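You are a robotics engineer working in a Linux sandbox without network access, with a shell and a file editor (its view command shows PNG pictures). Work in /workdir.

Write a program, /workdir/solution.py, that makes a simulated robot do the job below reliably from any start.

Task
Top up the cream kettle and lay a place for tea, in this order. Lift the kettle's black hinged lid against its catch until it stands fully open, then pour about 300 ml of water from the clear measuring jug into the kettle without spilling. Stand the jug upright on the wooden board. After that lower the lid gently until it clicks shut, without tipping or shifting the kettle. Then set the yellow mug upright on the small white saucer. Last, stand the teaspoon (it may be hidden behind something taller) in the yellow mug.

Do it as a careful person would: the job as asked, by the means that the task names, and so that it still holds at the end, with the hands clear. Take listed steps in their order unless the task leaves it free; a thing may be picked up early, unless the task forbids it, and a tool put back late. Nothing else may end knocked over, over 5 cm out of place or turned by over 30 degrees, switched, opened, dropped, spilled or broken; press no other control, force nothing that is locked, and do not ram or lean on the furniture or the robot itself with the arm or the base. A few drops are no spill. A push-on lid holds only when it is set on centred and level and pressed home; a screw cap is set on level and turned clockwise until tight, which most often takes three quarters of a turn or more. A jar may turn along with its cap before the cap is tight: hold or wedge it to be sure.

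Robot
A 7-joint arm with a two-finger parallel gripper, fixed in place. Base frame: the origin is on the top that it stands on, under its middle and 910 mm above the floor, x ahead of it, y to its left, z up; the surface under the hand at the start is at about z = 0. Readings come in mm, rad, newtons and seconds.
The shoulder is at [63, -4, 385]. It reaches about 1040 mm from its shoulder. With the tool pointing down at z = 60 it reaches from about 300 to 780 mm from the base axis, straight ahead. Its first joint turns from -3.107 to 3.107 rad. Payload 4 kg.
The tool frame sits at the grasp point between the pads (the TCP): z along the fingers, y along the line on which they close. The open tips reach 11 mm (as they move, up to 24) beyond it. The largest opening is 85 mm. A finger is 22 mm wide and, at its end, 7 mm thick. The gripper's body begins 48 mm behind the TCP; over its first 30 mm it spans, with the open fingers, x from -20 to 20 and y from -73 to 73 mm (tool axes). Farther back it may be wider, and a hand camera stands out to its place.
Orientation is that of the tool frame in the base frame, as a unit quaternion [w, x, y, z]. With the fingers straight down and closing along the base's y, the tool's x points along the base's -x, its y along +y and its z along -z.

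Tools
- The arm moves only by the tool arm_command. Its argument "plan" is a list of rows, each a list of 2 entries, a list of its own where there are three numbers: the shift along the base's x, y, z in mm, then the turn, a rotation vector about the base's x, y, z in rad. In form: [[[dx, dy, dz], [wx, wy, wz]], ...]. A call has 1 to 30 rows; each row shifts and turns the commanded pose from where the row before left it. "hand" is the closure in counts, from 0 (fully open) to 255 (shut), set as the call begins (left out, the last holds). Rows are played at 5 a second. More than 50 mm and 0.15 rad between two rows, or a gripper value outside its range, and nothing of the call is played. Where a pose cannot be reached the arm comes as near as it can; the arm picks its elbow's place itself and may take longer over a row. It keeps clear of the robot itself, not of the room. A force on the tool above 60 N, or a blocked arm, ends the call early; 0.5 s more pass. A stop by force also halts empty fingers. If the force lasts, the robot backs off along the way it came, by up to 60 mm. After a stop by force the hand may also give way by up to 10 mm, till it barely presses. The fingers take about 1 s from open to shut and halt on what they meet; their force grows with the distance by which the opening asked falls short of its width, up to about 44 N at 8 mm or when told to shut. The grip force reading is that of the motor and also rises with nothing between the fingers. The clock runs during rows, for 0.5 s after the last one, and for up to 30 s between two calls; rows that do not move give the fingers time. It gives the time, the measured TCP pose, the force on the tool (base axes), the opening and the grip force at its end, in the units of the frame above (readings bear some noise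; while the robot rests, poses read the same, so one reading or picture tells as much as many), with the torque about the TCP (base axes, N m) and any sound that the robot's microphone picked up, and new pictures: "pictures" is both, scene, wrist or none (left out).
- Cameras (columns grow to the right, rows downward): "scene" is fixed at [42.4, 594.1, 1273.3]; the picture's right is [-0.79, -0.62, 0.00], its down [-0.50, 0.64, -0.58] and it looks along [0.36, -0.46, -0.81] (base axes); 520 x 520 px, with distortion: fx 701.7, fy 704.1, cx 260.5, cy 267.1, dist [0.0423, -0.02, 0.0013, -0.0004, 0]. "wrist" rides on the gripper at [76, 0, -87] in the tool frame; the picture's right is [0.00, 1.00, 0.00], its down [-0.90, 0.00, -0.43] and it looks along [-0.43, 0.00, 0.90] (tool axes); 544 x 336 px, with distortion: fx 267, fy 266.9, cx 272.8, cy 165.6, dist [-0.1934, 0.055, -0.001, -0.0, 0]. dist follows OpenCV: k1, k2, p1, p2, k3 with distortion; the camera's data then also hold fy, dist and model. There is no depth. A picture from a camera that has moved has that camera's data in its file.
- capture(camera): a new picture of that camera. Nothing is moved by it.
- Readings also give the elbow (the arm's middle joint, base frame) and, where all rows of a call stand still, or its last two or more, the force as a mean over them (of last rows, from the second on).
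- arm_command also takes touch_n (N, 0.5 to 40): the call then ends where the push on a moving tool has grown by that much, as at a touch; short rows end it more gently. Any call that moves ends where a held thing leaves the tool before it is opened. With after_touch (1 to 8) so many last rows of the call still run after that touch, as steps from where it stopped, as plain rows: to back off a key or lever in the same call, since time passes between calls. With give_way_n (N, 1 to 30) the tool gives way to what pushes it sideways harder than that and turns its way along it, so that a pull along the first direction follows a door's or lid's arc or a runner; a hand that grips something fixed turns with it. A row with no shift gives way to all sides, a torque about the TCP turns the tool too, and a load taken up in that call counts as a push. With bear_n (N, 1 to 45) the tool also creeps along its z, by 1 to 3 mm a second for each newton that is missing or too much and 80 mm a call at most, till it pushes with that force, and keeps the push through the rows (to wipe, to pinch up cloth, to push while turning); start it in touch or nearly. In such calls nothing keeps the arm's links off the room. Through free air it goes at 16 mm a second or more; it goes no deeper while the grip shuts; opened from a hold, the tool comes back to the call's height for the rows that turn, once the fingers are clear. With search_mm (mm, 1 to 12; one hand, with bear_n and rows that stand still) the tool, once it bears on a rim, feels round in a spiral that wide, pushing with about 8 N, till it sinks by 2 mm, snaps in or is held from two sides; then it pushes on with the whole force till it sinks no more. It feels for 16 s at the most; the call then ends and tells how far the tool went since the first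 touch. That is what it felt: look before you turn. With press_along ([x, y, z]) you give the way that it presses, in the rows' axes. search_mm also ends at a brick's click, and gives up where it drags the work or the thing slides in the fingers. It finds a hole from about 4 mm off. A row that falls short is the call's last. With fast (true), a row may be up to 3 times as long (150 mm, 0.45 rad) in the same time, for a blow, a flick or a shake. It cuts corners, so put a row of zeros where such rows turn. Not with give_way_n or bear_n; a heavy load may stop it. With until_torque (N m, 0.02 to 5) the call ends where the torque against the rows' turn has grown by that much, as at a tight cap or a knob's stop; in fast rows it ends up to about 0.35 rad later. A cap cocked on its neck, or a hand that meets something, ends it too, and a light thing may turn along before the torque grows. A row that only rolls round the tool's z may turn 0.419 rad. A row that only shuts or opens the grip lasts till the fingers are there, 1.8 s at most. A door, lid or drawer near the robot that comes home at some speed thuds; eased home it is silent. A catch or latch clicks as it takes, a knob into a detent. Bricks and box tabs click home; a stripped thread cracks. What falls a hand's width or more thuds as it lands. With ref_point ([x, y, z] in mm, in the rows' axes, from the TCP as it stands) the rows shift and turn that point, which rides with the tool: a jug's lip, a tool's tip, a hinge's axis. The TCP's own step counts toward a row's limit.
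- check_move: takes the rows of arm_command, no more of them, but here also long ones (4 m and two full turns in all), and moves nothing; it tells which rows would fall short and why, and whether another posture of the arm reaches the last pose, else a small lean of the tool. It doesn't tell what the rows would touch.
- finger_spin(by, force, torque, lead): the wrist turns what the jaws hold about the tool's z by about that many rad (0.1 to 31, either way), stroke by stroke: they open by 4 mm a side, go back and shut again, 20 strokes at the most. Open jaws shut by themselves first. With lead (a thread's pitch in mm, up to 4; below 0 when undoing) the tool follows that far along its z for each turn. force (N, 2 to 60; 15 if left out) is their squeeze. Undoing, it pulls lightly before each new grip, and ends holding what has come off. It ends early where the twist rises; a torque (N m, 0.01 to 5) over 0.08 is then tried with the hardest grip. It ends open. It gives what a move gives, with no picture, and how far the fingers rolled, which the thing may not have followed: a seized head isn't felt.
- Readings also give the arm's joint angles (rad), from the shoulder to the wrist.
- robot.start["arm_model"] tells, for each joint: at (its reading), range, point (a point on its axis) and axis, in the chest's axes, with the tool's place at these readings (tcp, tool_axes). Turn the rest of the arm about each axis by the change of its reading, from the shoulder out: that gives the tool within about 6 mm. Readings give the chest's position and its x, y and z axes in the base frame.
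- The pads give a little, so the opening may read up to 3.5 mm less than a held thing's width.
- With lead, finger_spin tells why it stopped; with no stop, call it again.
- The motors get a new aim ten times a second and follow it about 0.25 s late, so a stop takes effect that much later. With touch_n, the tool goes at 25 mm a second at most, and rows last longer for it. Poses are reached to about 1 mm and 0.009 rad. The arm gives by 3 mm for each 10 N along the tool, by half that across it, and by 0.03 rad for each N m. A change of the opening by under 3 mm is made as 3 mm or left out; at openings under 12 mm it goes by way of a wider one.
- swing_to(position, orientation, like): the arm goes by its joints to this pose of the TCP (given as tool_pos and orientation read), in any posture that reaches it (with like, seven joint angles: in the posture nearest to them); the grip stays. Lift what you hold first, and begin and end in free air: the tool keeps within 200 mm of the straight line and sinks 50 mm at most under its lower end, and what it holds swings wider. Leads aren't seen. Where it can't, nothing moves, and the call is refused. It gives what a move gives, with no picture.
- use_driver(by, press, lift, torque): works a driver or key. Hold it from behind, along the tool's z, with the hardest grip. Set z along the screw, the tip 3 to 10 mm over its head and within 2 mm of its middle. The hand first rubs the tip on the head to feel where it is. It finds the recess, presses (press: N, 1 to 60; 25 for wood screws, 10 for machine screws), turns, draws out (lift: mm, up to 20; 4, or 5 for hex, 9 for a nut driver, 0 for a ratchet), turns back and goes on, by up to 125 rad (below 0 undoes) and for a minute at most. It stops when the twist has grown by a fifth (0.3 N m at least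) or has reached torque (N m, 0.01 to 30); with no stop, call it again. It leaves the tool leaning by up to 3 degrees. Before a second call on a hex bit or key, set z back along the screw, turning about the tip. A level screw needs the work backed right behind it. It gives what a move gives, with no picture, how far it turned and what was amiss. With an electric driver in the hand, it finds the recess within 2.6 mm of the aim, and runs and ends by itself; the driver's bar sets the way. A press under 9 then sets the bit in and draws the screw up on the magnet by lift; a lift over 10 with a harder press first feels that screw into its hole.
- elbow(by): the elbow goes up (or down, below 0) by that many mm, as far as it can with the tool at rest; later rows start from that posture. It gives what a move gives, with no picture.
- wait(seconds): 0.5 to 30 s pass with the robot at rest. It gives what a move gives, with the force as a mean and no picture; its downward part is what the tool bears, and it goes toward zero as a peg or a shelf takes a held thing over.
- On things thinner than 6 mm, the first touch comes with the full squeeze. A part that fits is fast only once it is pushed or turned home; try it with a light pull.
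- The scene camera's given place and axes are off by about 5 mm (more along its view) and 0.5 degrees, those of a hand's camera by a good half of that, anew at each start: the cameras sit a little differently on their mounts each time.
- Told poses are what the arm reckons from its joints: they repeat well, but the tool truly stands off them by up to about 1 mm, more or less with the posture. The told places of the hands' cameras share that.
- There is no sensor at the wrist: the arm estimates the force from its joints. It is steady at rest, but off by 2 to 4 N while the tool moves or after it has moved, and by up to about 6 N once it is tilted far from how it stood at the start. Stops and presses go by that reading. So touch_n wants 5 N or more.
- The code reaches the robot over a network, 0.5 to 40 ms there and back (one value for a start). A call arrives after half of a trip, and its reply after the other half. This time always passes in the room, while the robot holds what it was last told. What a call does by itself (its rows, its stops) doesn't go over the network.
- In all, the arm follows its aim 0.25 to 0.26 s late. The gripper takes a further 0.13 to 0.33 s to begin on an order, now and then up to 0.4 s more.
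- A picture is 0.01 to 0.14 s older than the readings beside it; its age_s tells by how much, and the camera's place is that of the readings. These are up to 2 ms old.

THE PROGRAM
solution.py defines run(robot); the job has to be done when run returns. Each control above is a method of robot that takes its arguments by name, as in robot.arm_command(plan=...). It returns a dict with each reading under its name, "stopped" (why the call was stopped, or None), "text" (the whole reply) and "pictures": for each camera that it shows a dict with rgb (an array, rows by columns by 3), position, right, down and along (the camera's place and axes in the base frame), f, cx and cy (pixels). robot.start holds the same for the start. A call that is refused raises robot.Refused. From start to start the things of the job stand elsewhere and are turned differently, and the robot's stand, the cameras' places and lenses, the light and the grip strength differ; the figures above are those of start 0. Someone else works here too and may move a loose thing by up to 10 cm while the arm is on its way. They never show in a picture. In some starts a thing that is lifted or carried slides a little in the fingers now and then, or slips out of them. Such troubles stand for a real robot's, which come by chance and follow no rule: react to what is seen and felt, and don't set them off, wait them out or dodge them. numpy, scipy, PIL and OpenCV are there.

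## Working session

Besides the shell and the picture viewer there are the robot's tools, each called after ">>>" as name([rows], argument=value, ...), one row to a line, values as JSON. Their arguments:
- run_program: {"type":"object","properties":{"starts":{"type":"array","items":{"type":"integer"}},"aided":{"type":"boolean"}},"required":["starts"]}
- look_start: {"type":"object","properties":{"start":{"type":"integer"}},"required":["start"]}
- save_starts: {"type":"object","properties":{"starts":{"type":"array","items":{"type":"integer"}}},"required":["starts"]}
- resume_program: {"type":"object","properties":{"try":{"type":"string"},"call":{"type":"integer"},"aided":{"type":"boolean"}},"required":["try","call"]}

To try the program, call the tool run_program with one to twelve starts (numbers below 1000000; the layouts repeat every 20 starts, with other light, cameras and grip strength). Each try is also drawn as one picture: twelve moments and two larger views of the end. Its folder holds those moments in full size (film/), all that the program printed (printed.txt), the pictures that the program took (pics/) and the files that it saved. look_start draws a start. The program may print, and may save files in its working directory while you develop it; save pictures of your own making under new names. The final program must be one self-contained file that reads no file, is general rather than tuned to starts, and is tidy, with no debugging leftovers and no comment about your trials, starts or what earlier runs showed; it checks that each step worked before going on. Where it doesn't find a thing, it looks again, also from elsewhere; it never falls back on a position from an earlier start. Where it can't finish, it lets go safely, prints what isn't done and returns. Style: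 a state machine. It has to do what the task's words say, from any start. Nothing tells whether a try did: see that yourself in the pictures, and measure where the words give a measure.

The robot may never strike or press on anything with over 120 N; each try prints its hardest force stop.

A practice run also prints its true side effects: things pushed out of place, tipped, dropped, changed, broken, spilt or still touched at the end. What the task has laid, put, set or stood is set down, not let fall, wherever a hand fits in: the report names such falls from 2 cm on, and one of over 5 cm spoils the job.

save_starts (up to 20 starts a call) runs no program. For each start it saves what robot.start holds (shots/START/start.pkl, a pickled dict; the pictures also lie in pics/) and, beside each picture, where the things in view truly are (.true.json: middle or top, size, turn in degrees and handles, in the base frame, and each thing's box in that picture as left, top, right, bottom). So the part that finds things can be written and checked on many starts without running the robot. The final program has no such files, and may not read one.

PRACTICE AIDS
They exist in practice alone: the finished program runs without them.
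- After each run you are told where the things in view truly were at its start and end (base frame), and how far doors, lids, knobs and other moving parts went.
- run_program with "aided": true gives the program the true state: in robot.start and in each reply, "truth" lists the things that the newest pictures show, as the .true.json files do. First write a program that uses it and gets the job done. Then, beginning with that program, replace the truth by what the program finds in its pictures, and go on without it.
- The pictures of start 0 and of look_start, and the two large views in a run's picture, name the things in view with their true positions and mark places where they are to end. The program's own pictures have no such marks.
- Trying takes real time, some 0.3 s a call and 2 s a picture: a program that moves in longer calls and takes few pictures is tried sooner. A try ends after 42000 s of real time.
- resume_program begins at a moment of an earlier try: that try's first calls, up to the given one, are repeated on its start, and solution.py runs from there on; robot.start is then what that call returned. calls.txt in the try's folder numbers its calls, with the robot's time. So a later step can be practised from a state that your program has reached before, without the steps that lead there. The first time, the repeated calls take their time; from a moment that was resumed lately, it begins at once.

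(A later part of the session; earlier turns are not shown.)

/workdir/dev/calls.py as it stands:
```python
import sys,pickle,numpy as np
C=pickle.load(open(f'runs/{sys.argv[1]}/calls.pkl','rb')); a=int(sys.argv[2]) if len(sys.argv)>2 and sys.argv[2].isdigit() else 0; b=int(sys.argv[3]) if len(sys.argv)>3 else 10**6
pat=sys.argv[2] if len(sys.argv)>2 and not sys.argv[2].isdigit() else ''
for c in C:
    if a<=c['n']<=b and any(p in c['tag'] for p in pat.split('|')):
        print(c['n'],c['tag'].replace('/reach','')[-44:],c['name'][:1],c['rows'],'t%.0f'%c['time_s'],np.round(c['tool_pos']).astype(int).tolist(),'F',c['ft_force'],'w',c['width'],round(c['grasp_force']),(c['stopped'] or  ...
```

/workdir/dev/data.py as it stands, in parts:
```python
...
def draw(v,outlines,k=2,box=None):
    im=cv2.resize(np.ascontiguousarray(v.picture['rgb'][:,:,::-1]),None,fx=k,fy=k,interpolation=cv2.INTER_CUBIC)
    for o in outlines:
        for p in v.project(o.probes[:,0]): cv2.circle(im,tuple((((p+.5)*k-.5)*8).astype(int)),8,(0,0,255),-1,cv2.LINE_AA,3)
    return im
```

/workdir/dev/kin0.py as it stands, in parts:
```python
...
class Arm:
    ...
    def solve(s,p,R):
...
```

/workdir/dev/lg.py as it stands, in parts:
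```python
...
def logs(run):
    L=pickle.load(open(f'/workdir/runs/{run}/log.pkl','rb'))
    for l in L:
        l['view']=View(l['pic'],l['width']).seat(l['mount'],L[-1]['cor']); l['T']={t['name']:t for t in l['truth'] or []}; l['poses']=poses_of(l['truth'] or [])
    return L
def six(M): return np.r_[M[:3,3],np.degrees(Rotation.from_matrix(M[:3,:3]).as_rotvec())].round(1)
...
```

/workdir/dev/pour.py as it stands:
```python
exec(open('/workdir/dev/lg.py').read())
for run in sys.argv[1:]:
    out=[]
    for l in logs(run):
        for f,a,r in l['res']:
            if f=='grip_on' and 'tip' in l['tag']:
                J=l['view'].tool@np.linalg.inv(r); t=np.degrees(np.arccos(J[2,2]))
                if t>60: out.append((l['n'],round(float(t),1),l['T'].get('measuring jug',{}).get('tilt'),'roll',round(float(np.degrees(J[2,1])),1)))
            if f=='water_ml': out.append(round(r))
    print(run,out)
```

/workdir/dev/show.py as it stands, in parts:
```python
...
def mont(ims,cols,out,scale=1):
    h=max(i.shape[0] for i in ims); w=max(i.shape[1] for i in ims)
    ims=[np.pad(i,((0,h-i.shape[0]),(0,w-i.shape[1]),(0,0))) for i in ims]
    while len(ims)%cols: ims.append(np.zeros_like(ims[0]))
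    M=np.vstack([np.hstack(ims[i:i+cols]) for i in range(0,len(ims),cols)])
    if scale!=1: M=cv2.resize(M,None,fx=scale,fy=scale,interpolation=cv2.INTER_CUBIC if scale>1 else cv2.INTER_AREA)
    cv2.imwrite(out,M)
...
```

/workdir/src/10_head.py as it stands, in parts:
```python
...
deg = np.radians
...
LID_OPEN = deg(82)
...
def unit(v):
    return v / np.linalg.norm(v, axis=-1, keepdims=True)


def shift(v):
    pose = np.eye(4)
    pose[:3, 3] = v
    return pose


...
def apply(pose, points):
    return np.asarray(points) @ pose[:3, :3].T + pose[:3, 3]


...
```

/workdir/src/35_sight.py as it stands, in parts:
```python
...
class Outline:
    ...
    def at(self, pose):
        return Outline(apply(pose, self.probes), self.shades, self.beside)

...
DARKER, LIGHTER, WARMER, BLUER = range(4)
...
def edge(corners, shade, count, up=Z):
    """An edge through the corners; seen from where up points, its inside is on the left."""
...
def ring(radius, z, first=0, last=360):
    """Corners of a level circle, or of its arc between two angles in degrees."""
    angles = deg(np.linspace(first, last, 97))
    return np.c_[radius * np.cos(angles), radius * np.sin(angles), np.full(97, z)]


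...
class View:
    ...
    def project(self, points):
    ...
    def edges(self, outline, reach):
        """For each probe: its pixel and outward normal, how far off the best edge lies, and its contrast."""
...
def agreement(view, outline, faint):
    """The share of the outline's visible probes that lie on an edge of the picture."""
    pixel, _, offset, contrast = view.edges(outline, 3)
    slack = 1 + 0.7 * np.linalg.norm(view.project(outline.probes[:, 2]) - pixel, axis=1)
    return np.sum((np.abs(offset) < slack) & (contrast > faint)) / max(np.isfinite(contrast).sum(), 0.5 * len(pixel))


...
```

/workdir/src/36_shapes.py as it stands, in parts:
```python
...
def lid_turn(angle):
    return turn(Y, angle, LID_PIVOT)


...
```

View /workdir/view/a.png

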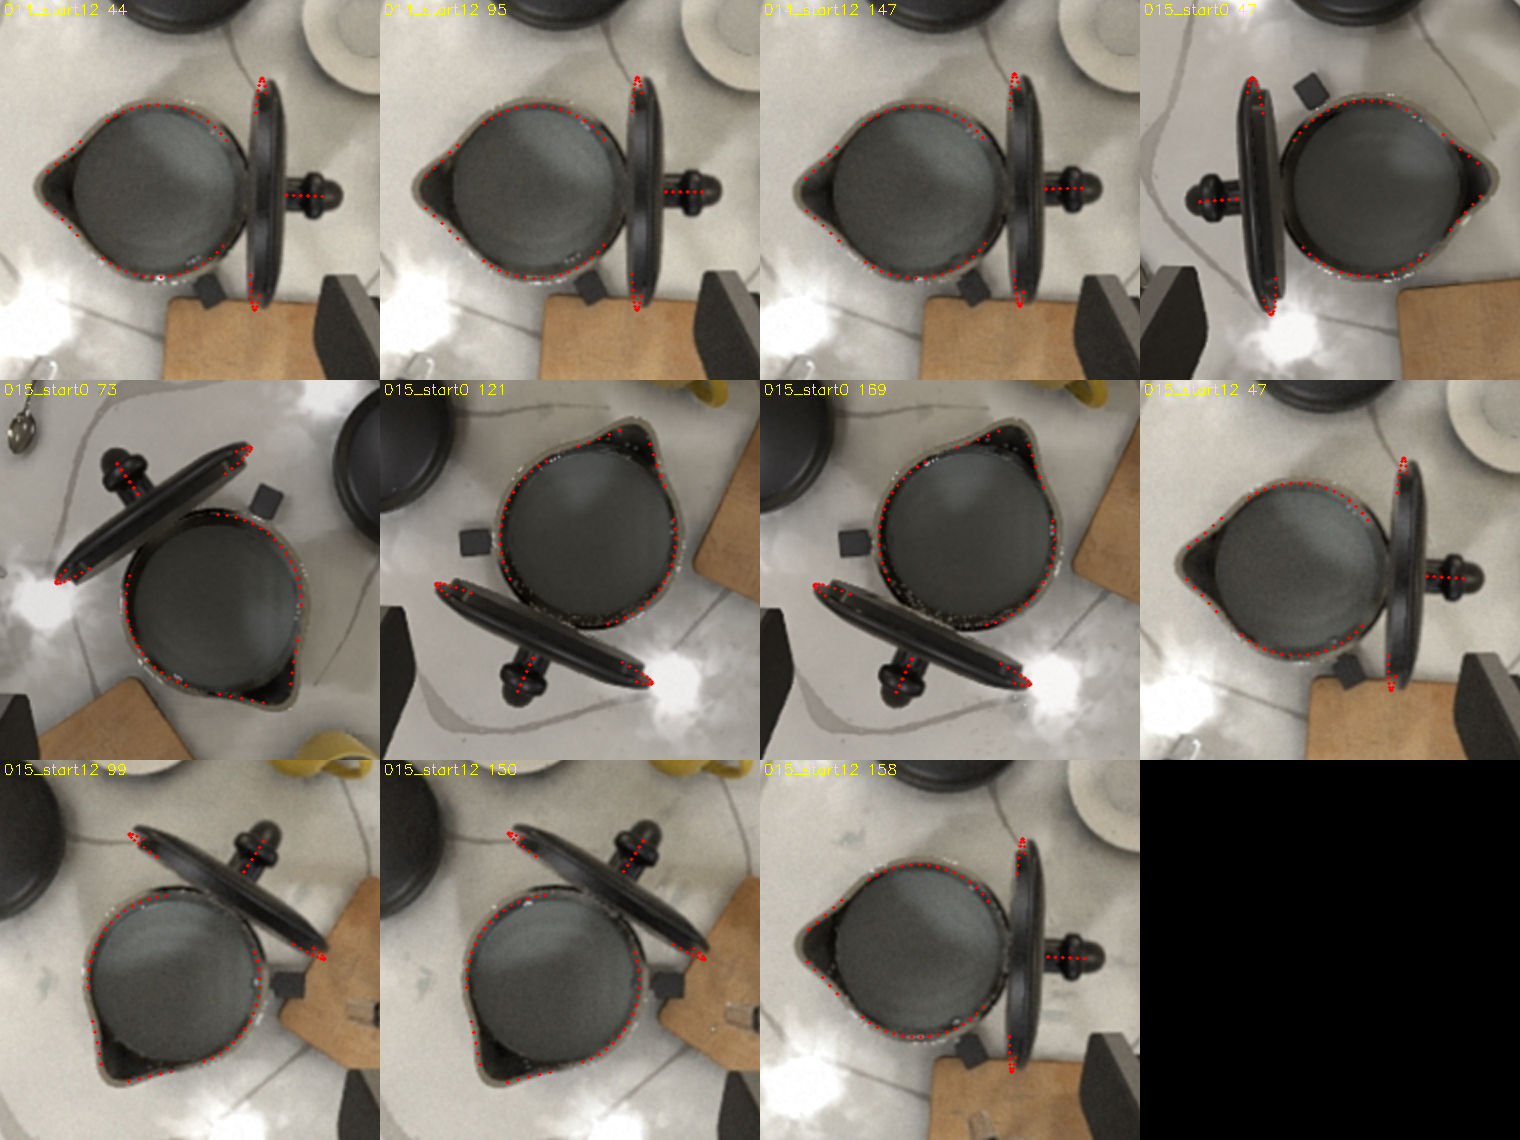

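```bash
cd /workdir && cat > dev/t.py <<'E'
exec(open('/workdir/dev/lg.py').read())
for run in ('015_start12','015_start0'):
  L=logs(run); print(run,six(L[-1]['cor']))
  for l in L:
    ms=[(a[0],r) for f,a,r in l['res'] if f=='match']
    for n in dict.fromkeys(n for n,_ in ms):
        r=[r for k,r in ms if k==n][-1]
        if r is not None and n in l['poses']:
            T=l['poses'][n]; d=r[:3,3]-T[:3,3]; d[2]=0
            print(l['n'],n,'g' if 'grasp' in l['tag'] else 'p' if 'peek' in l['tag'] else '', 'base',d[:2].round(1),'cam',(d@l['view'].camera[:3,:3]).round(1), (l['T']['kettle']['centre'],l['T']['kettle'].get('tilt')) if n=='kettle' else '')
E
python3 dev/t.py
```

```text
015_start12 [ 2.1 -0.5 -4.7  0.   0.2 -0.2]
19 board  base [ 1.4 -2.4] cam [ 2.  -1.9 -0.4] 
22 jug  base [0.4 0. ] cam [ 0.4 -0.1  0. ] 
25 kettle  base [-0.1 -1.9] cam [1.8 0.1 0. ] ([664.0, 0.0, 98.0], 0)
28 kettle g base [-0.3 -2.5] cam [ 1.6 -2.   0.2] ([664.0, 0.0, 98.0], 0)
47 kettle  base [ 0.3 -4.7] cam [4.7 0.1 0. ] ([664.0, 0.0, 98.0], 0)
50 jug  base [ 0.4 -0.1] cam [ 0.4  0.  -0. ] 
54 jug g base [0.1 0.3] cam [-0.   0.3 -0.2] 
63 kettle p base [-1.2 -0.6] cam [ 1.3 -0.4  0.2] ([664.0, 0.0, 98.0], 0)
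82 board p base [-2.3  3.4] cam [ 1.9  3.1 -1.8] 
93 jug  base [-0.6 -0.5] cam [ 0.7 -0.3  0.2] 
96 board  base [ 0.1 -2.1] cam [ 0.5 -2.1  0. ] 
99 kettle  base [ 0.4 -4.3] cam [ 2.1 -3.8  0. ] ([664.0, 0.0, 98.0], 0)
102 jug  base [-0.6 -0.6] cam [ 0.8 -0.3  0.2] 
105 jug g base [-0.5  0. ] cam [ 0.4  0.2 -0.1] 
114 kettle p base [-1.6 -2.8] cam [ 2.8 -1.4  1. ] ([664.0, 0.0, 98.0], 0)
132 board p base [-3.5  4.2] cam [ 2.6  3.9 -2.7] 
144 jug  base [-0.7 -0.6] cam [ 0.9 -0.3  0.2] 
147 board  base [-0.5 -2.1] cam [ 1.1 -1.8  0. ] 
150 kettle  base [ 0.2 -4.8] cam [ 2.5 -4.1  0. ] ([664.0, 0.0, 98.0], 0)
158 kettle  base [ 1.2 -3.4] cam [ 3.5 -0.9  0. ] ([664.0, 0.0, 98.0], 0)
161 kettle g base [-1.4 -3.4] cam [ 1.5  0.1 -3.3] ([664.0, 0.0, 98.0], 0)
181 saucer  base [ 0.6 -1.8] cam [ 1.6 -1.   0. ] 
184 mug  base [-0.6 -1.3] cam [ 1.4  0.  -0. ] 
188 mug g base [-0.8 -0.8] cam [ 0.5  1.  -0.2] 
197 saucer p base [ 2.1 -1.4] cam [ 2.1 -1.5  0.3] 
208 mug  base [-1.4 -1.9] cam [2.2 1.  0. ] 
208 saucer  base [ 0.4 -2. ] cam [ 1.8 -0.8  0. ] 
211 spoon  base [ 1.3 -1.9] cam [ 2.3 -0.4  0. ] 
214 spoon g base [ 1.7 -0.9] cam [ 1.6 -0.9 -0.3] 
225 spoon  base [ 1.4 -1. ] cam [ 1.5 -0.9  0. ] 
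229 spoon g base [-1.  -0.2] cam [ 1.   0.4 -0.1] 
256 mug  base [-1.5 -1.3] cam [1.6 1.1 0. ] 
015_start0 [ 0.3  1.2  2.  -0.1  0.  -0.1]
18 board  base [ 0.9 -1.7] cam [ 1.2 -1.4 -0.3] 
21 jug  base [ 0.3 -1.4] cam [ 0.5  1.3 -0.4] 
24 kettle  base [ 0.5 -1.1] cam [ 1.1 -0.6  0. ] ([610.0, 1.0, 98.0], 0)
27 kettle g base [ 0.3 -0.9] cam [ 0.9 -0.3 -0.1] ([610.0, 1.0, 98.0], 0)
47 kettle  base [ 0.2 -0.4] cam [ 0.4 -0.3  0. ] ([610.0, 1.0, 98.0], 0)
50 jug  base [ 0.5 -0.8] cam [ 0.6  0.7 -0.2] 
53 jug g base [ 1.  -0.5] cam [ 1.1 -0.2 -0.1] 
63 kettle  base [ 0.5 -0. ] cam [ 0.  -0.5  0. ] ([610.0, 1.0, 98.0], 0)
66 jug  base [-0.2 -1.3] cam [-0.   1.2 -0.4] 
73 kettle  base [0.2 0.4] cam [-0.  -0.4  0. ] ([611.0, -1.0, 98.0], 0)
76 jug  base [-0.7 -1.3] cam [-0.5  1.2 -0.7] 
79 jug g base [-0.4 -1.1] cam [-0.3  0.9 -0.6] 
88 kettle p base [ 0.1 -0.6] cam [ 0.3  0.5 -0.3] ([611.0, -1.0, 98.0], 0)
115 jug  base [ 0.1 -0. ] cam [-0.1 -0.   0. ] 
118 board  base [-0.5 -1.1] cam [ 0.7 -1.   0. ] 
121 kettle  base [ 0.2 -0.2] cam [-0.1 -0.3 -0. ] ([611.0, -1.0, 98.0], 0)
124 jug  base [-0.4 -0.2] cam [ 0.4 -0.1  0.1] 
128 jug g base [ 0.8 -0.7] cam [ 0.8  0.6 -0.3] 
137 kettle p base [ 0.2 -1.2] cam [ 0.6  0.9 -0.5] ([611.0, -1.0, 98.0], 0)
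163 jug  base [-0.8 -0.2] cam [ 0.8 -0.1  0. ] 
166 board  base [-0.2 -1.4] cam [ 0.4 -1.4  0. ] 
169 kettle  base [ 0.3 -0.1] cam [-0.2 -0.2 -0. ] ([611.0, -1.0, 98.0], 0)
172 kettle g base [0.4 0.7] cam [-0.3 -0.4 -0.7] ([611.0, -1.0, 98.0], 0)
194 saucer  base [ 0.  -1.2] cam [ 0.8 -0.9 -0. ] 
197 mug  base [-0.7  0.1] cam [ 0.4  0.5 -0. ] 
206 saucer  base [ 0.4 -1.1] cam [ 1.  -0.7  0. ] 
209 mug  base [-0.  -0.1] cam [0.1 0.  0. ] 
213 mug g base [0.2 0. ] cam [ 0.2 -0.   0. ] 
222 saucer p base [ 2.3 -0.7] cam [ 2.4 -0.1  0. ] 
233 mug  base [0.3 0.1] cam [-0.2 -0.3  0. ] 
233 saucer  base [ 0.1 -0.8] cam [ 0.7 -0.3  0. ] 
236 spoon  base [ 0.4 -1. ] cam [1.1 0.1 0. ] 
239 spoon g base [2.8 1.2] cam [ 1.2 -2.3 -1.6] 
250 spoon  base [ 0.8 -1.4] cam [ 1.6 -0.1  0. ] 
253 spoon g base [ 0.7 -0.9] cam [ 0.1 -1.   0.4] 
281 mug  base [ 0.4 -0.1] cam [-0.  -0.4  0. ] 
```

```bash
cd /workdir && cat > dev/t.py <<'E'
exec(open('/workdir/dev/lg.py').read())
def silhouette(points, eye, shade, count):
    up = unit(eye - points.mean(0))
    across = unit(np.cross([0.1, 0.2, 1], up))
    rays = points - eye
    flat = (rays / -(rays @ up)[:, None]) @ np.c_[across, np.cross(up, across)]
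    hull = cv2.convexHull(flat.astype(np.float32), returnPoints=False)[:, 0]
    return edge(points[np.r_[hull, hull[0]]], shade, count, up)
def solid(p):
    P=np.concatenate([ring(r,z) for r,z in ((52+p[0],193+p[1]),(58.5+p[2],197+p[3]),(57+p[4],201+p[5]),(45,205+p[6]),(20,207+p[7]))])
    P[:,0]=np.maximum(P[:,0],-42+p[8]); return apply(lid_turn(LID_OPEN+deg(p[9])),P)
V=[]
for run in ('013_start4','015_start12','015_start0'):
  L=logs(run)
  for l in L:
    for f,a,r in l['res'][-1:]+l['res'][:1]:
        if f=='match' and a[0]=='kettle' and l['lid']>.7 and 'kettle' in l['poses'] and (run>'015' or l['n']<125) and not any(l is v[0] for v in V):
            T=l['poses']['kettle']; V.append((l,T,apply(np.linalg.inv(T),l['view'].camera[:3,3]),run))
p=np.zeros(10); sp=np.array([3,2,1,1,2,2,2,2,2,1.])
runs=sorted({v[3] for v in V}); off={r:np.zeros(2) for r in runs}
def sh(v,p,o): return silhouette(solid(p),v[2],DARKER,60).at(shift([*o,0])@v[1])
for it in range(6):
    A=[];b=[]
    for v in V:
        view=v[0]['view']; px,n,of,c=view.edges(sh(v,p,off[v[3]]),3); ok=np.nan_to_num(c)>.25
        J=np.zeros((60,10+2*len(runs)))
        for k in range(10): J[:,k]=np.sum((view.project(sh(v,p+np.eye(10)[k]*.2,off[v[3]]).probes[:,0])-px)*n,1)/.2
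        for k in range(2): J[:,10+2*runs.index(v[3])+k]=np.sum((view.project(sh(v,p,off[v[3]]+np.eye(2)[k]*.2).probes[:,0])-px)*n,1)/.2
        w=1/(1+(of/.7)**2); A.append((J*w[:,None])[ok]); b.append((of*w)[ok])
    A=np.concatenate(A); b=np.concatenate(b); S=np.r_[sp,np.full(2*len(runs),.5)]
    d=np.linalg.solve(A.T@A+np.diag(1/S**2),A.T@b-np.r_[p,*[off[r] for r in runs]]/S**2); p=p+d[:10]
    for i,r in enumerate(runs): off[r]=off[r]+d[10+2*i:12+2*i]
print(p.round(1),off,np.std(b))
ims=[]
for v in V:
    view=v[0]['view']; o=sh(v,p,off[v[3]]); c=view.project(apply(v[1],[60,0,250])).astype(int); b=draw(view,[o],2)
    x0,y0=max(0,c[0]*2-150),max(0,c[1]*2-150); im=np.zeros((300,300,3),np.uint8); t=b[y0:y0+300,x0:x0+300]; im[:t.shape[0],:t.shape[1]]=t; cv2.putText(im,f"{v[3]} {v[0]['n']} {agreement(view,o,.05):.2f}",(3,14),0,.5,(0,255,255),1); ims.append(im)
mont(ims[:20],5,'view/a.png')
E
python3 dev/t.py
```

```text
[ 0.2 -0.2 -0.2  1.6  0.4  0.5 -0.1 -0.3  0.6 -0.5] {'013_start4': array([-0.2 , -0.08]), '015_start0': array([ 0.2 , -1.31]), '015_start12': array([-0.09, -1.05])} 0.26278319435462216
```

View /workdir/view/a.png

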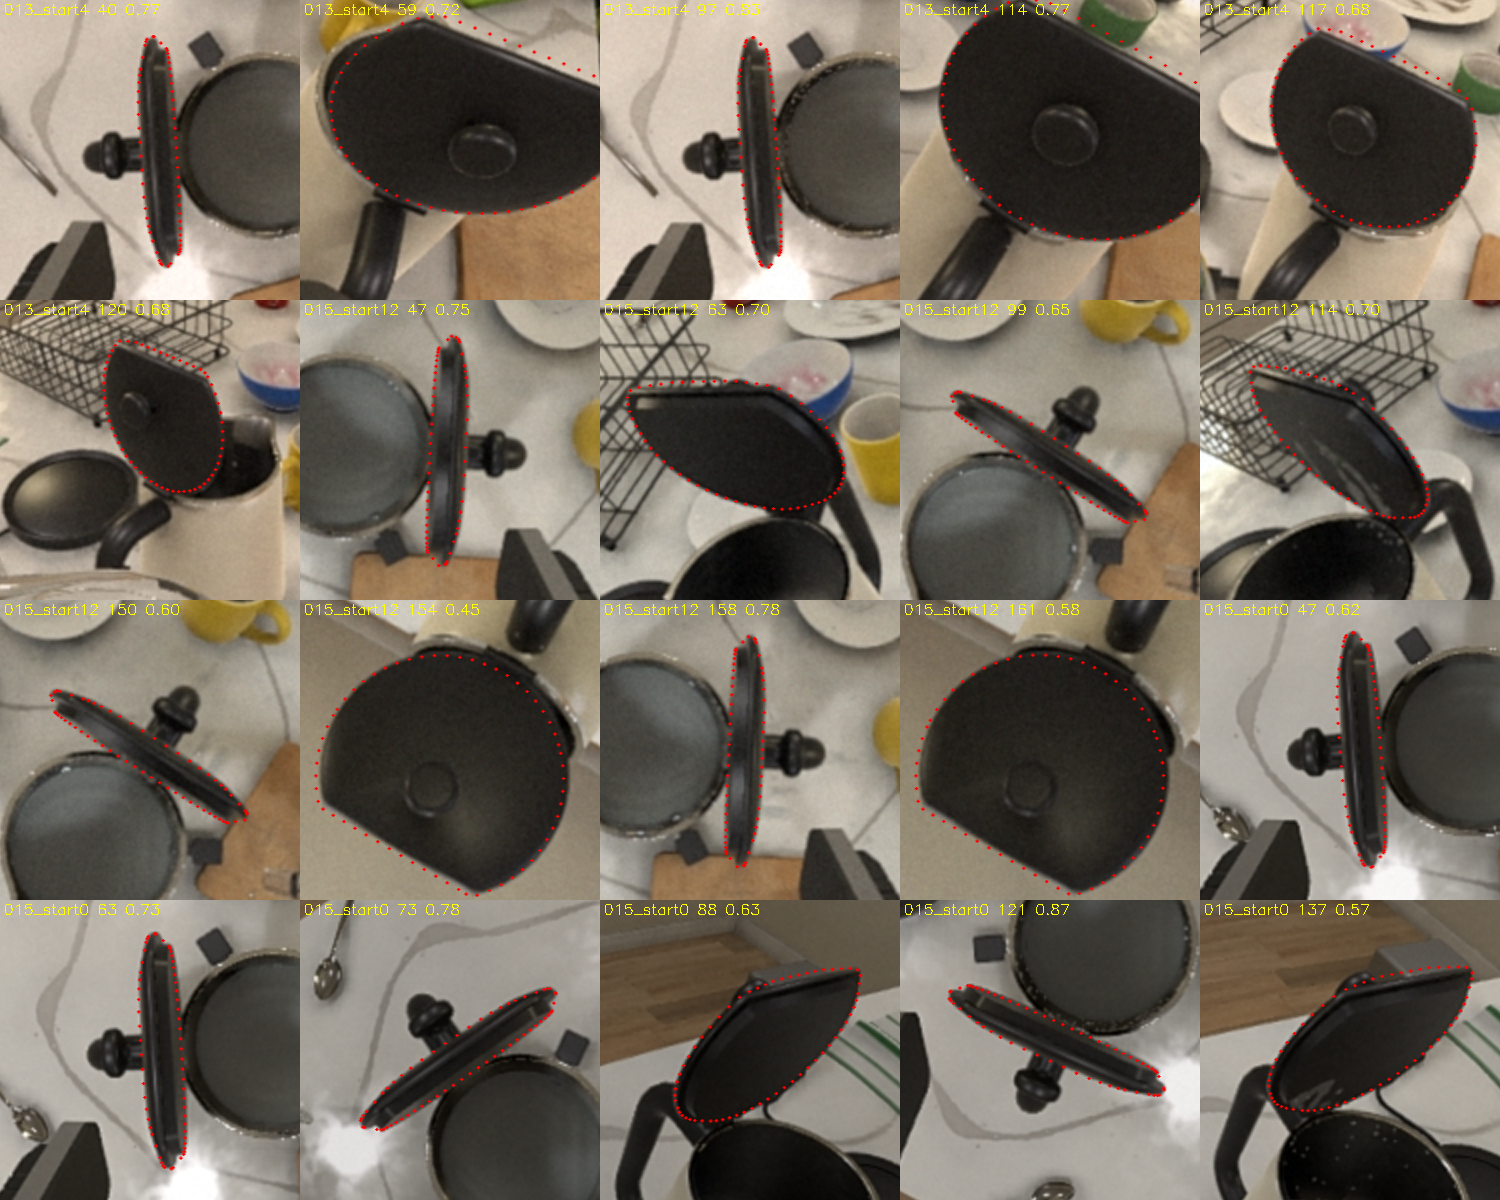

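```bash
cd /workdir && sed -i 's/-42+p\[8\]/-38+p[8]/' dev/t.py && python3 dev/t.py; sed -n 1,60p dev/p1.py
```

```text
[ 0.6  0.2 -0.2  1.4  0.6  0.3 -0.1 -0.2 -0.4 -0.4] {'013_start4': array([-0.13, -0.14]), '015_start0': array([ 0.37, -1.38]), '015_start12': array([-0.14, -0.84])} 0.2649359834237515
exec(open('/workdir/dev/data.py').read())
E={n:[] for n in THINGS}
for s in range(10):
    L=load(f'008_start{s}'); T=layout(s); V=[l['view'] for l in L[:6]]; out=[]; out2=[]; t0=time.time()
    for n,th in THINGS.items():
        c=search(V,th,(600,100,0),700); e=[np.hypot(*(p-T[n])[:2,3]) for p,_ in c]; i=int(np.argmin(e))
        other=max([sc for (p,sc),d in zip(c,e) if d>30]+[0])
        dy=lambda p,P:(np.degrees(yaw_of(p)-yaw_of(P))+th.period/2)%th.period-th.period/2
        out.append(f"{n} {'' if i==0 and e[0]<15 else '!!'}{c[i][1]:.2f}/{other:.2f} e{e[i]:.0f} y{dy(c[i][0],T[n]):.0f}")
        l=[l for l in L if l['tag']==n][0]; v=l['view']; P=l['poses'][n]
        c=search([v],th,(*(P[:2,3]+[20,-31]),0),140); p=c[0][0]
        x,q=fit(v,lambda k:th.outline.at(p@stand(k[0],k[1],deg(k[2]))),[5,5,8],faint=th.faint/2); p=p@stand(x[0],x[1],deg(x[2]))
        E[n].append([*(p-P)[:2,3],*(np.linalg.inv(P)@p)[:2,3],dy(p,P),q,c[0][1],c[1][1] if len(c)>1 else 0])
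    print(s,' | '.join(out),round(time.time()-t0,1))
for n,e in E.items(): e=np.array(e); print(n,'mean',e.mean(0),'sd',e.std(0),'min',e.min(0)[5:],'max',abs(e).max(0))
```

```bash
cd /workdir && cat > dev/t.py <<'E'
exec(open('/workdir/dev/lg.py').read())
ims=[]
for run in ('015_start0','015_start12'):
  for l in logs(run):
    if 'check_mug' in l['tag'] or 'check_spoon' in l['tag']:
        v=l['view']; c=v.project(apply(l['poses']['mug'],[0,0,70])).astype(int); b=draw(v,[],3)
        x0,y0=max(0,c[0]*3-220),max(0,c[1]*3-220); ims.append(np.ascontiguousarray(b[y0:y0+440,x0:x0+440])); print(l['n'],l['T'].get('teaspoon'),l['T']['mug'],apply(np.linalg.inv(l['poses']['mug']),v.camera[:3,3]))
mont(ims,4,'view/a.png')
E
python3 dev/t.py; python3 dev/calls.py 015_start0 255 290
```

```text
233 {'name': 'teaspoon', 'centre': [579.0, 261.0, 7.0], 'size': [140.0, 29.0, 14.0], 'yaw': -135.0, 'tilt': 0, 'foot_top_z': [0.0, 14.0], 'handles': [[593.0, 275.0, 7.0]]} {'name': 'mug', 'centre': [833.0, -225.0, 54.0], 'size': [116.0, 78.0, 95.0], 'yaw': 73.0, 'tilt': 0, 'foot_top_z': [6.0, 101.0], 'handles': [[848.0, -174.0, 62.0]]} [ 11.56   3.11 334.41]
281 {'name': 'teaspoon', 'centre': [843.0, -240.0, 74.0], 'size': [140.0, 29.0, 14.0], 'yaw': -167.0, 'tilt': 63, 'foot_top_z': [8.0, 140.0], 'handles': [[852.0, -238.0, 91.0]]} {'name': 'mug', 'centre': [833.0, -225.0, 54.0], 'size': [116.0, 78.0, 95.0], 'yaw': 73.0, 'tilt': 0, 'foot_top_z': [6.0, 101.0], 'handles': [[848.0, -174.0, 62.0]]} [  8.99   0.96 335.71]
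208 {'name': 'teaspoon', 'centre': [752.0, 319.0, 7.0], 'size': [140.0, 29.0, 14.0], 'yaw': -150.0, 'tilt': 0, 'foot_top_z': [0.0, 14.0], 'handles': [[769.0, 329.0, 7.0]]} {'name': 'mug', 'centre': [835.0, -177.0, 54.0], 'size': [116.0, 78.0, 95.0], 'yaw': 167.0, 'tilt': 0, 'foot_top_z': [6.0, 101.0], 'handles': [[783.0, -165.0, 62.0]]} [ 11.75   4.54 341.67]
256 {'name': 'teaspoon', 'centre': [868.0, -179.0, 74.0], 'size': [140.0, 29.0, 14.0], 'yaw': -166.0, 'tilt': 62, 'foot_top_z': [9.0, 139.0], 'handles': [[877.0, -177.0, 91.0]]} {'name': 'mug', 'centre': [835.0, -177.0, 54.0], 'size': [116.0, 78.0, 95.0], 'yaw': 167.0, 'tilt': 0, 'foot_top_z': [6.0, 101.0], 'handles': [[783.0, -165.0, 62.0]]} [ 11.2    4.71 341.37]
255 take_spoon/lift:spoon/grasp:spoon a 9 t558 [559, 282, 26] F [-2.2, 0.3, -1.8] w 22.0 0  ['stops so far: 1, the hardest at 60 N']
256 take_spoon/lift:spoon/grasp:spoon/open_to a 3 t560 [558, 283, 27] F [-1.9, -0.4, -0.2] w 7.2 44  ['stops so far: 1, the hardest at 60 N']
257 take_spoon/lift:spoon a 3 t561 [558, 282, 37] F [-1.8, 1.0, -3.2] w 7.2 44  ['stops so far: 1, the hardest at 60 N']
258 take_spoon/lift:spoon a 17 t565 [558, 282, 237] F [-1.8, 0.8, -2.8] w 7.2 44  ['stops so far: 1, the hardest at 60 N']
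261 g/bring:mug/recheck:mug/peek/view_from/carry a 30 t572 [796, 9, 260] F [-1.5, 1.1, -1.9] w 7.2 43  ['stops so far: 1, the hardest at 60 N']
262 g/bring:mug/recheck:mug/peek/view_from/carry a 2 t573 [805, -14, 263] F [-1.4, 0.0, -2.6] w 7.2 43  ['stops so far: 1, the hardest at 60 N']
265 g/bring:mug/recheck:mug/peek/view_from/carry a 16 t577 [805, -27, 249] F [-0.9, -0.1, -1.9] w 7.2 43  ['stops so far: 1, the hardest at 60 N']
268 g/bring:mug/recheck:mug/peek/view_from/carry a 16 t581 [804, -22, 253] F [-2.3, -1.2, -1.8] w 7.2 44  ['stops so far: 1, the hardest at 60 N']
271 stand_spoon/set_down:mug/bring:mug/carry a 30 t588 [807, -212, 318] F [-1.0, -0.8, -1.1] w 7.2 44  ['stops so far: 1, the hardest at 60 N']
272 stand_spoon/set_down:mug/bring:mug/carry a 2 t589 [825, -245, 324] F [-1.1, 0.3, -2.3] w 7.2 43  ['stops so far: 1, the hardest at 60 N']
274 stand_spoon/set_down:mug/lower a 17 t598 [823, -242, 127] F [-1.7, 0.5, 0.4] w 7.2 44  ['stops so far: 1, the hardest at 60 N']
275 stand_spoon/set_down:mug/lower a 11 t600 [822, -244, 114] F [-1.5, 0.7, -1.0] w 7.2 43  ['stops so far: 1, the hardest at 60 N']
276 and_spoon/set_down:mug/lower/release/open_to a 3 t602 [823, -244, 115] F [-1.9, 0.1, -0.9] w 22.0 0  ['stops so far: 1, the hardest at 60 N']
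277 stand_spoon/set_down:mug/lower/release a 9 t604 [780, -249, 205] F [-1.7, 0.0, -1.3] w 22.0 0  ['stops so far: 1, the hardest at 60 N']
278 and_spoon/set_down:mug/lower/release/open_to a 3 t606 [780, -249, 205] F [-1.1, -0.2, -1.1] w 85.1 0  ['stops so far: 1, the hardest at 60 N']
280 check_spoon/locate:mug/look/view_from/travel a 29 t613 [801, -225, 227] F [-0.8, -1.0, -1.3] w 85.1 0  ['stops so far: 1, the hardest at 60 N']
```

View /workdir/view/a.png

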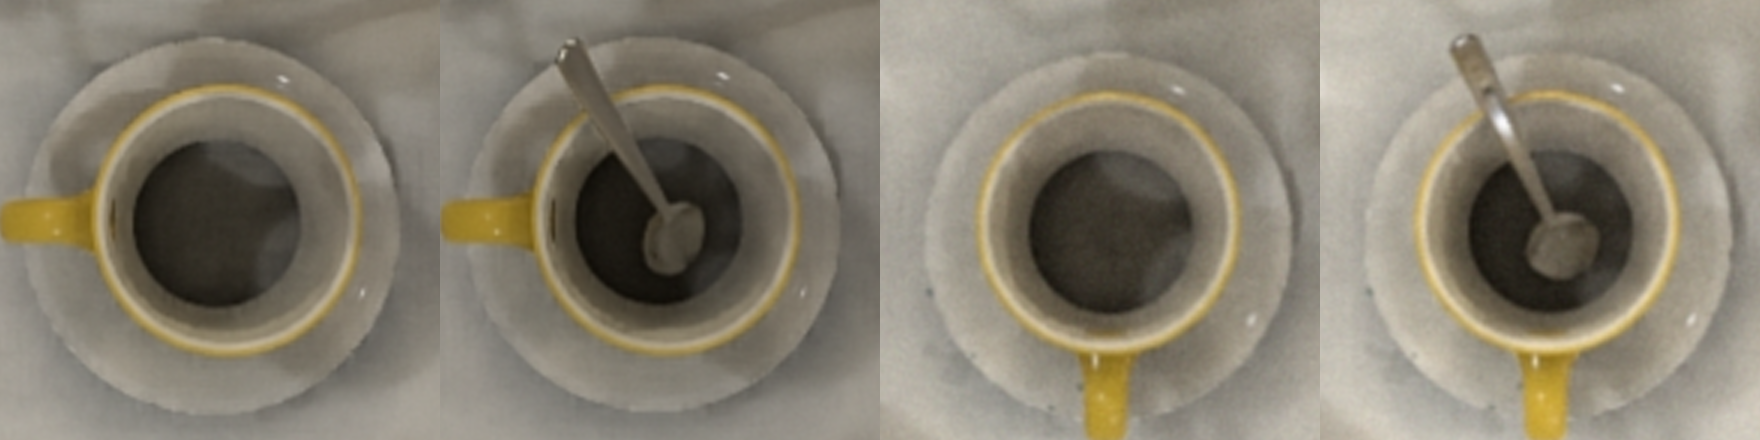

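```bash
cd /workdir && python3 dev/pour.py 013_start4 013_start12 012_start4 2>&1 | cut -c1-1200; python3 dev/calls.py 015_start12 66 80; python3 dev/calls.py 013_start4 60 76; grep -n "def pour" -A16 runs/013_start4/solution.py | sed -n 20,60p
```

```text
013_start4 [375, (68, 66.7, 67, 'roll', 0.8), (71, 68.6, 69, 'roll', -0.0), 163, 163, (127, 65.6, 66, 'roll', -0.4), (130, 68.7, 69, 'roll', 0.7), 155, 154, (186, 65.4, 66, 'roll', 0.4), (189, 68.9, 69, 'roll', 0.0), 149, 152, (245, 65.7, 66, 'roll', -0.4), (248, 69.1, 70, 'roll', 0.2), 144, 148, (304, 65.5, 66, 'roll', 0.4), (307, 68.8, 69, 'roll', -0.1), 144, 144, (363, 65.8, 66, 'roll', 0.3), (366, 68.9, 69, 'roll', 0.3), 145, 144, (423, 63.4, 64, 'roll', 2.8), (426, 69.6, 70, 'roll', 0.9), 143]
013_start12 []
012_start4 [375]
67 pour/tip a 21 t132 [773, 152, 348] F [4.3, -0.8, -8.2] w 10.0 31  
69 pour/tip a 30 t139 [758, 137, 351] F [4.8, 0.0, -8.2] w 10.0 31  
70 pour/tip a 21 t144 [743, 122, 366] F [5.2, 0.5, -8.1] w 10.0 31  
72 pour/tip a 8 t146 [738, 116, 373] F [5.9, 0.4, -6.7] w 10.0 31  
73 pour/rest w 0 t149 [738, 116, 372] F [5.3, 0.6, -7.2] w 10.0 31  
75 pour/tip a 13 t152 [777, 157, 350] F [4.7, -1.2, -5.6] w 10.0 31  
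77 pour/tip a 19 t157 [784, 166, 328] F [3.5, -0.8, -4.5] w 10.0 31  
80 ing:board/recheck:board/peek/view_from/carry a 30 t164 [221, 234, 323] F [2.3, -2.5, -5.1] w 10.0 31  
61 pour/bring:kettle/carry a 30 t120 [516, -102, 357] F [1.4, 1.1, -3.0] w 9.7 40  
62 pour/bring:kettle/carry a 2 t121 [498, -115, 332] F [0.8, 1.1, -2.1] w 9.7 40  
64 pour/tip a 19 t125 [508, -108, 351] F [0.2, 0.3, -1.5] w 9.7 40  
66 pour/tip a 30 t133 [524, -99, 349] F [-0.6, 1.9, -2.6] w 9.7 40  
67 pour/tip a 21 t137 [541, -90, 356] F [0.0, 2.1, -1.8] w 9.7 40  
69 pour/tip a 7 t139 [548, -85, 364] F [-0.3, 1.5, -2.1] w 9.7 39  
70 pour/rest w 0 t143 [548, -84, 364] F [-0.3, 1.5, -1.7] w 9.7 40  
72 pour/tip a 11 t146 [507, -108, 351] F [1.8, 3.2, -1.9] w 9.7 39  
74 pour/tip a 21 t150 [497, -114, 333] F [0.2, -0.1, -0.8] w 9.7 39  
963-    reach = np.clip((JUG_LIP[0] + (JUG_LIP[2] - z) / np.tan(tilt)) / radius, -1, 1)
964-    return np.sum(radius ** 2 * (np.pi - np.arccos(reach) + reach * np.sqrt(1 - reach ** 2))) / 1000
965-
966-
--
1076:    def pour(self):
1077-        if not self.held:
1078-            return self.take_jug
1079-        bearing = self.bring("kettle", "board")["bearing"]
1080-        first, last = tilt_keeping(self.water) - deg(8), tilt_keeping(self.water_to_keep)
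1081-        try:
1082-            for tilt, pace in ((first, NEAR_PACE), (last - deg(3), POUR_PACE), (last, POUR_PACE)):
1083-                self.tip(bearing, tilt, pace)
1084-            self.motion.rest(3)
1085-            self.water, self.done = self.water_to_keep, 2
1086-        finally:
1087-            self.tip(bearing, deg(45), NEAR_PACE)
1088-            self.tip(bearing, 0, NEAR_PACE)
1089-        return self.stand_jug
1090-
1091-    def stand_jug(self):
1092-        if not self.held:
```

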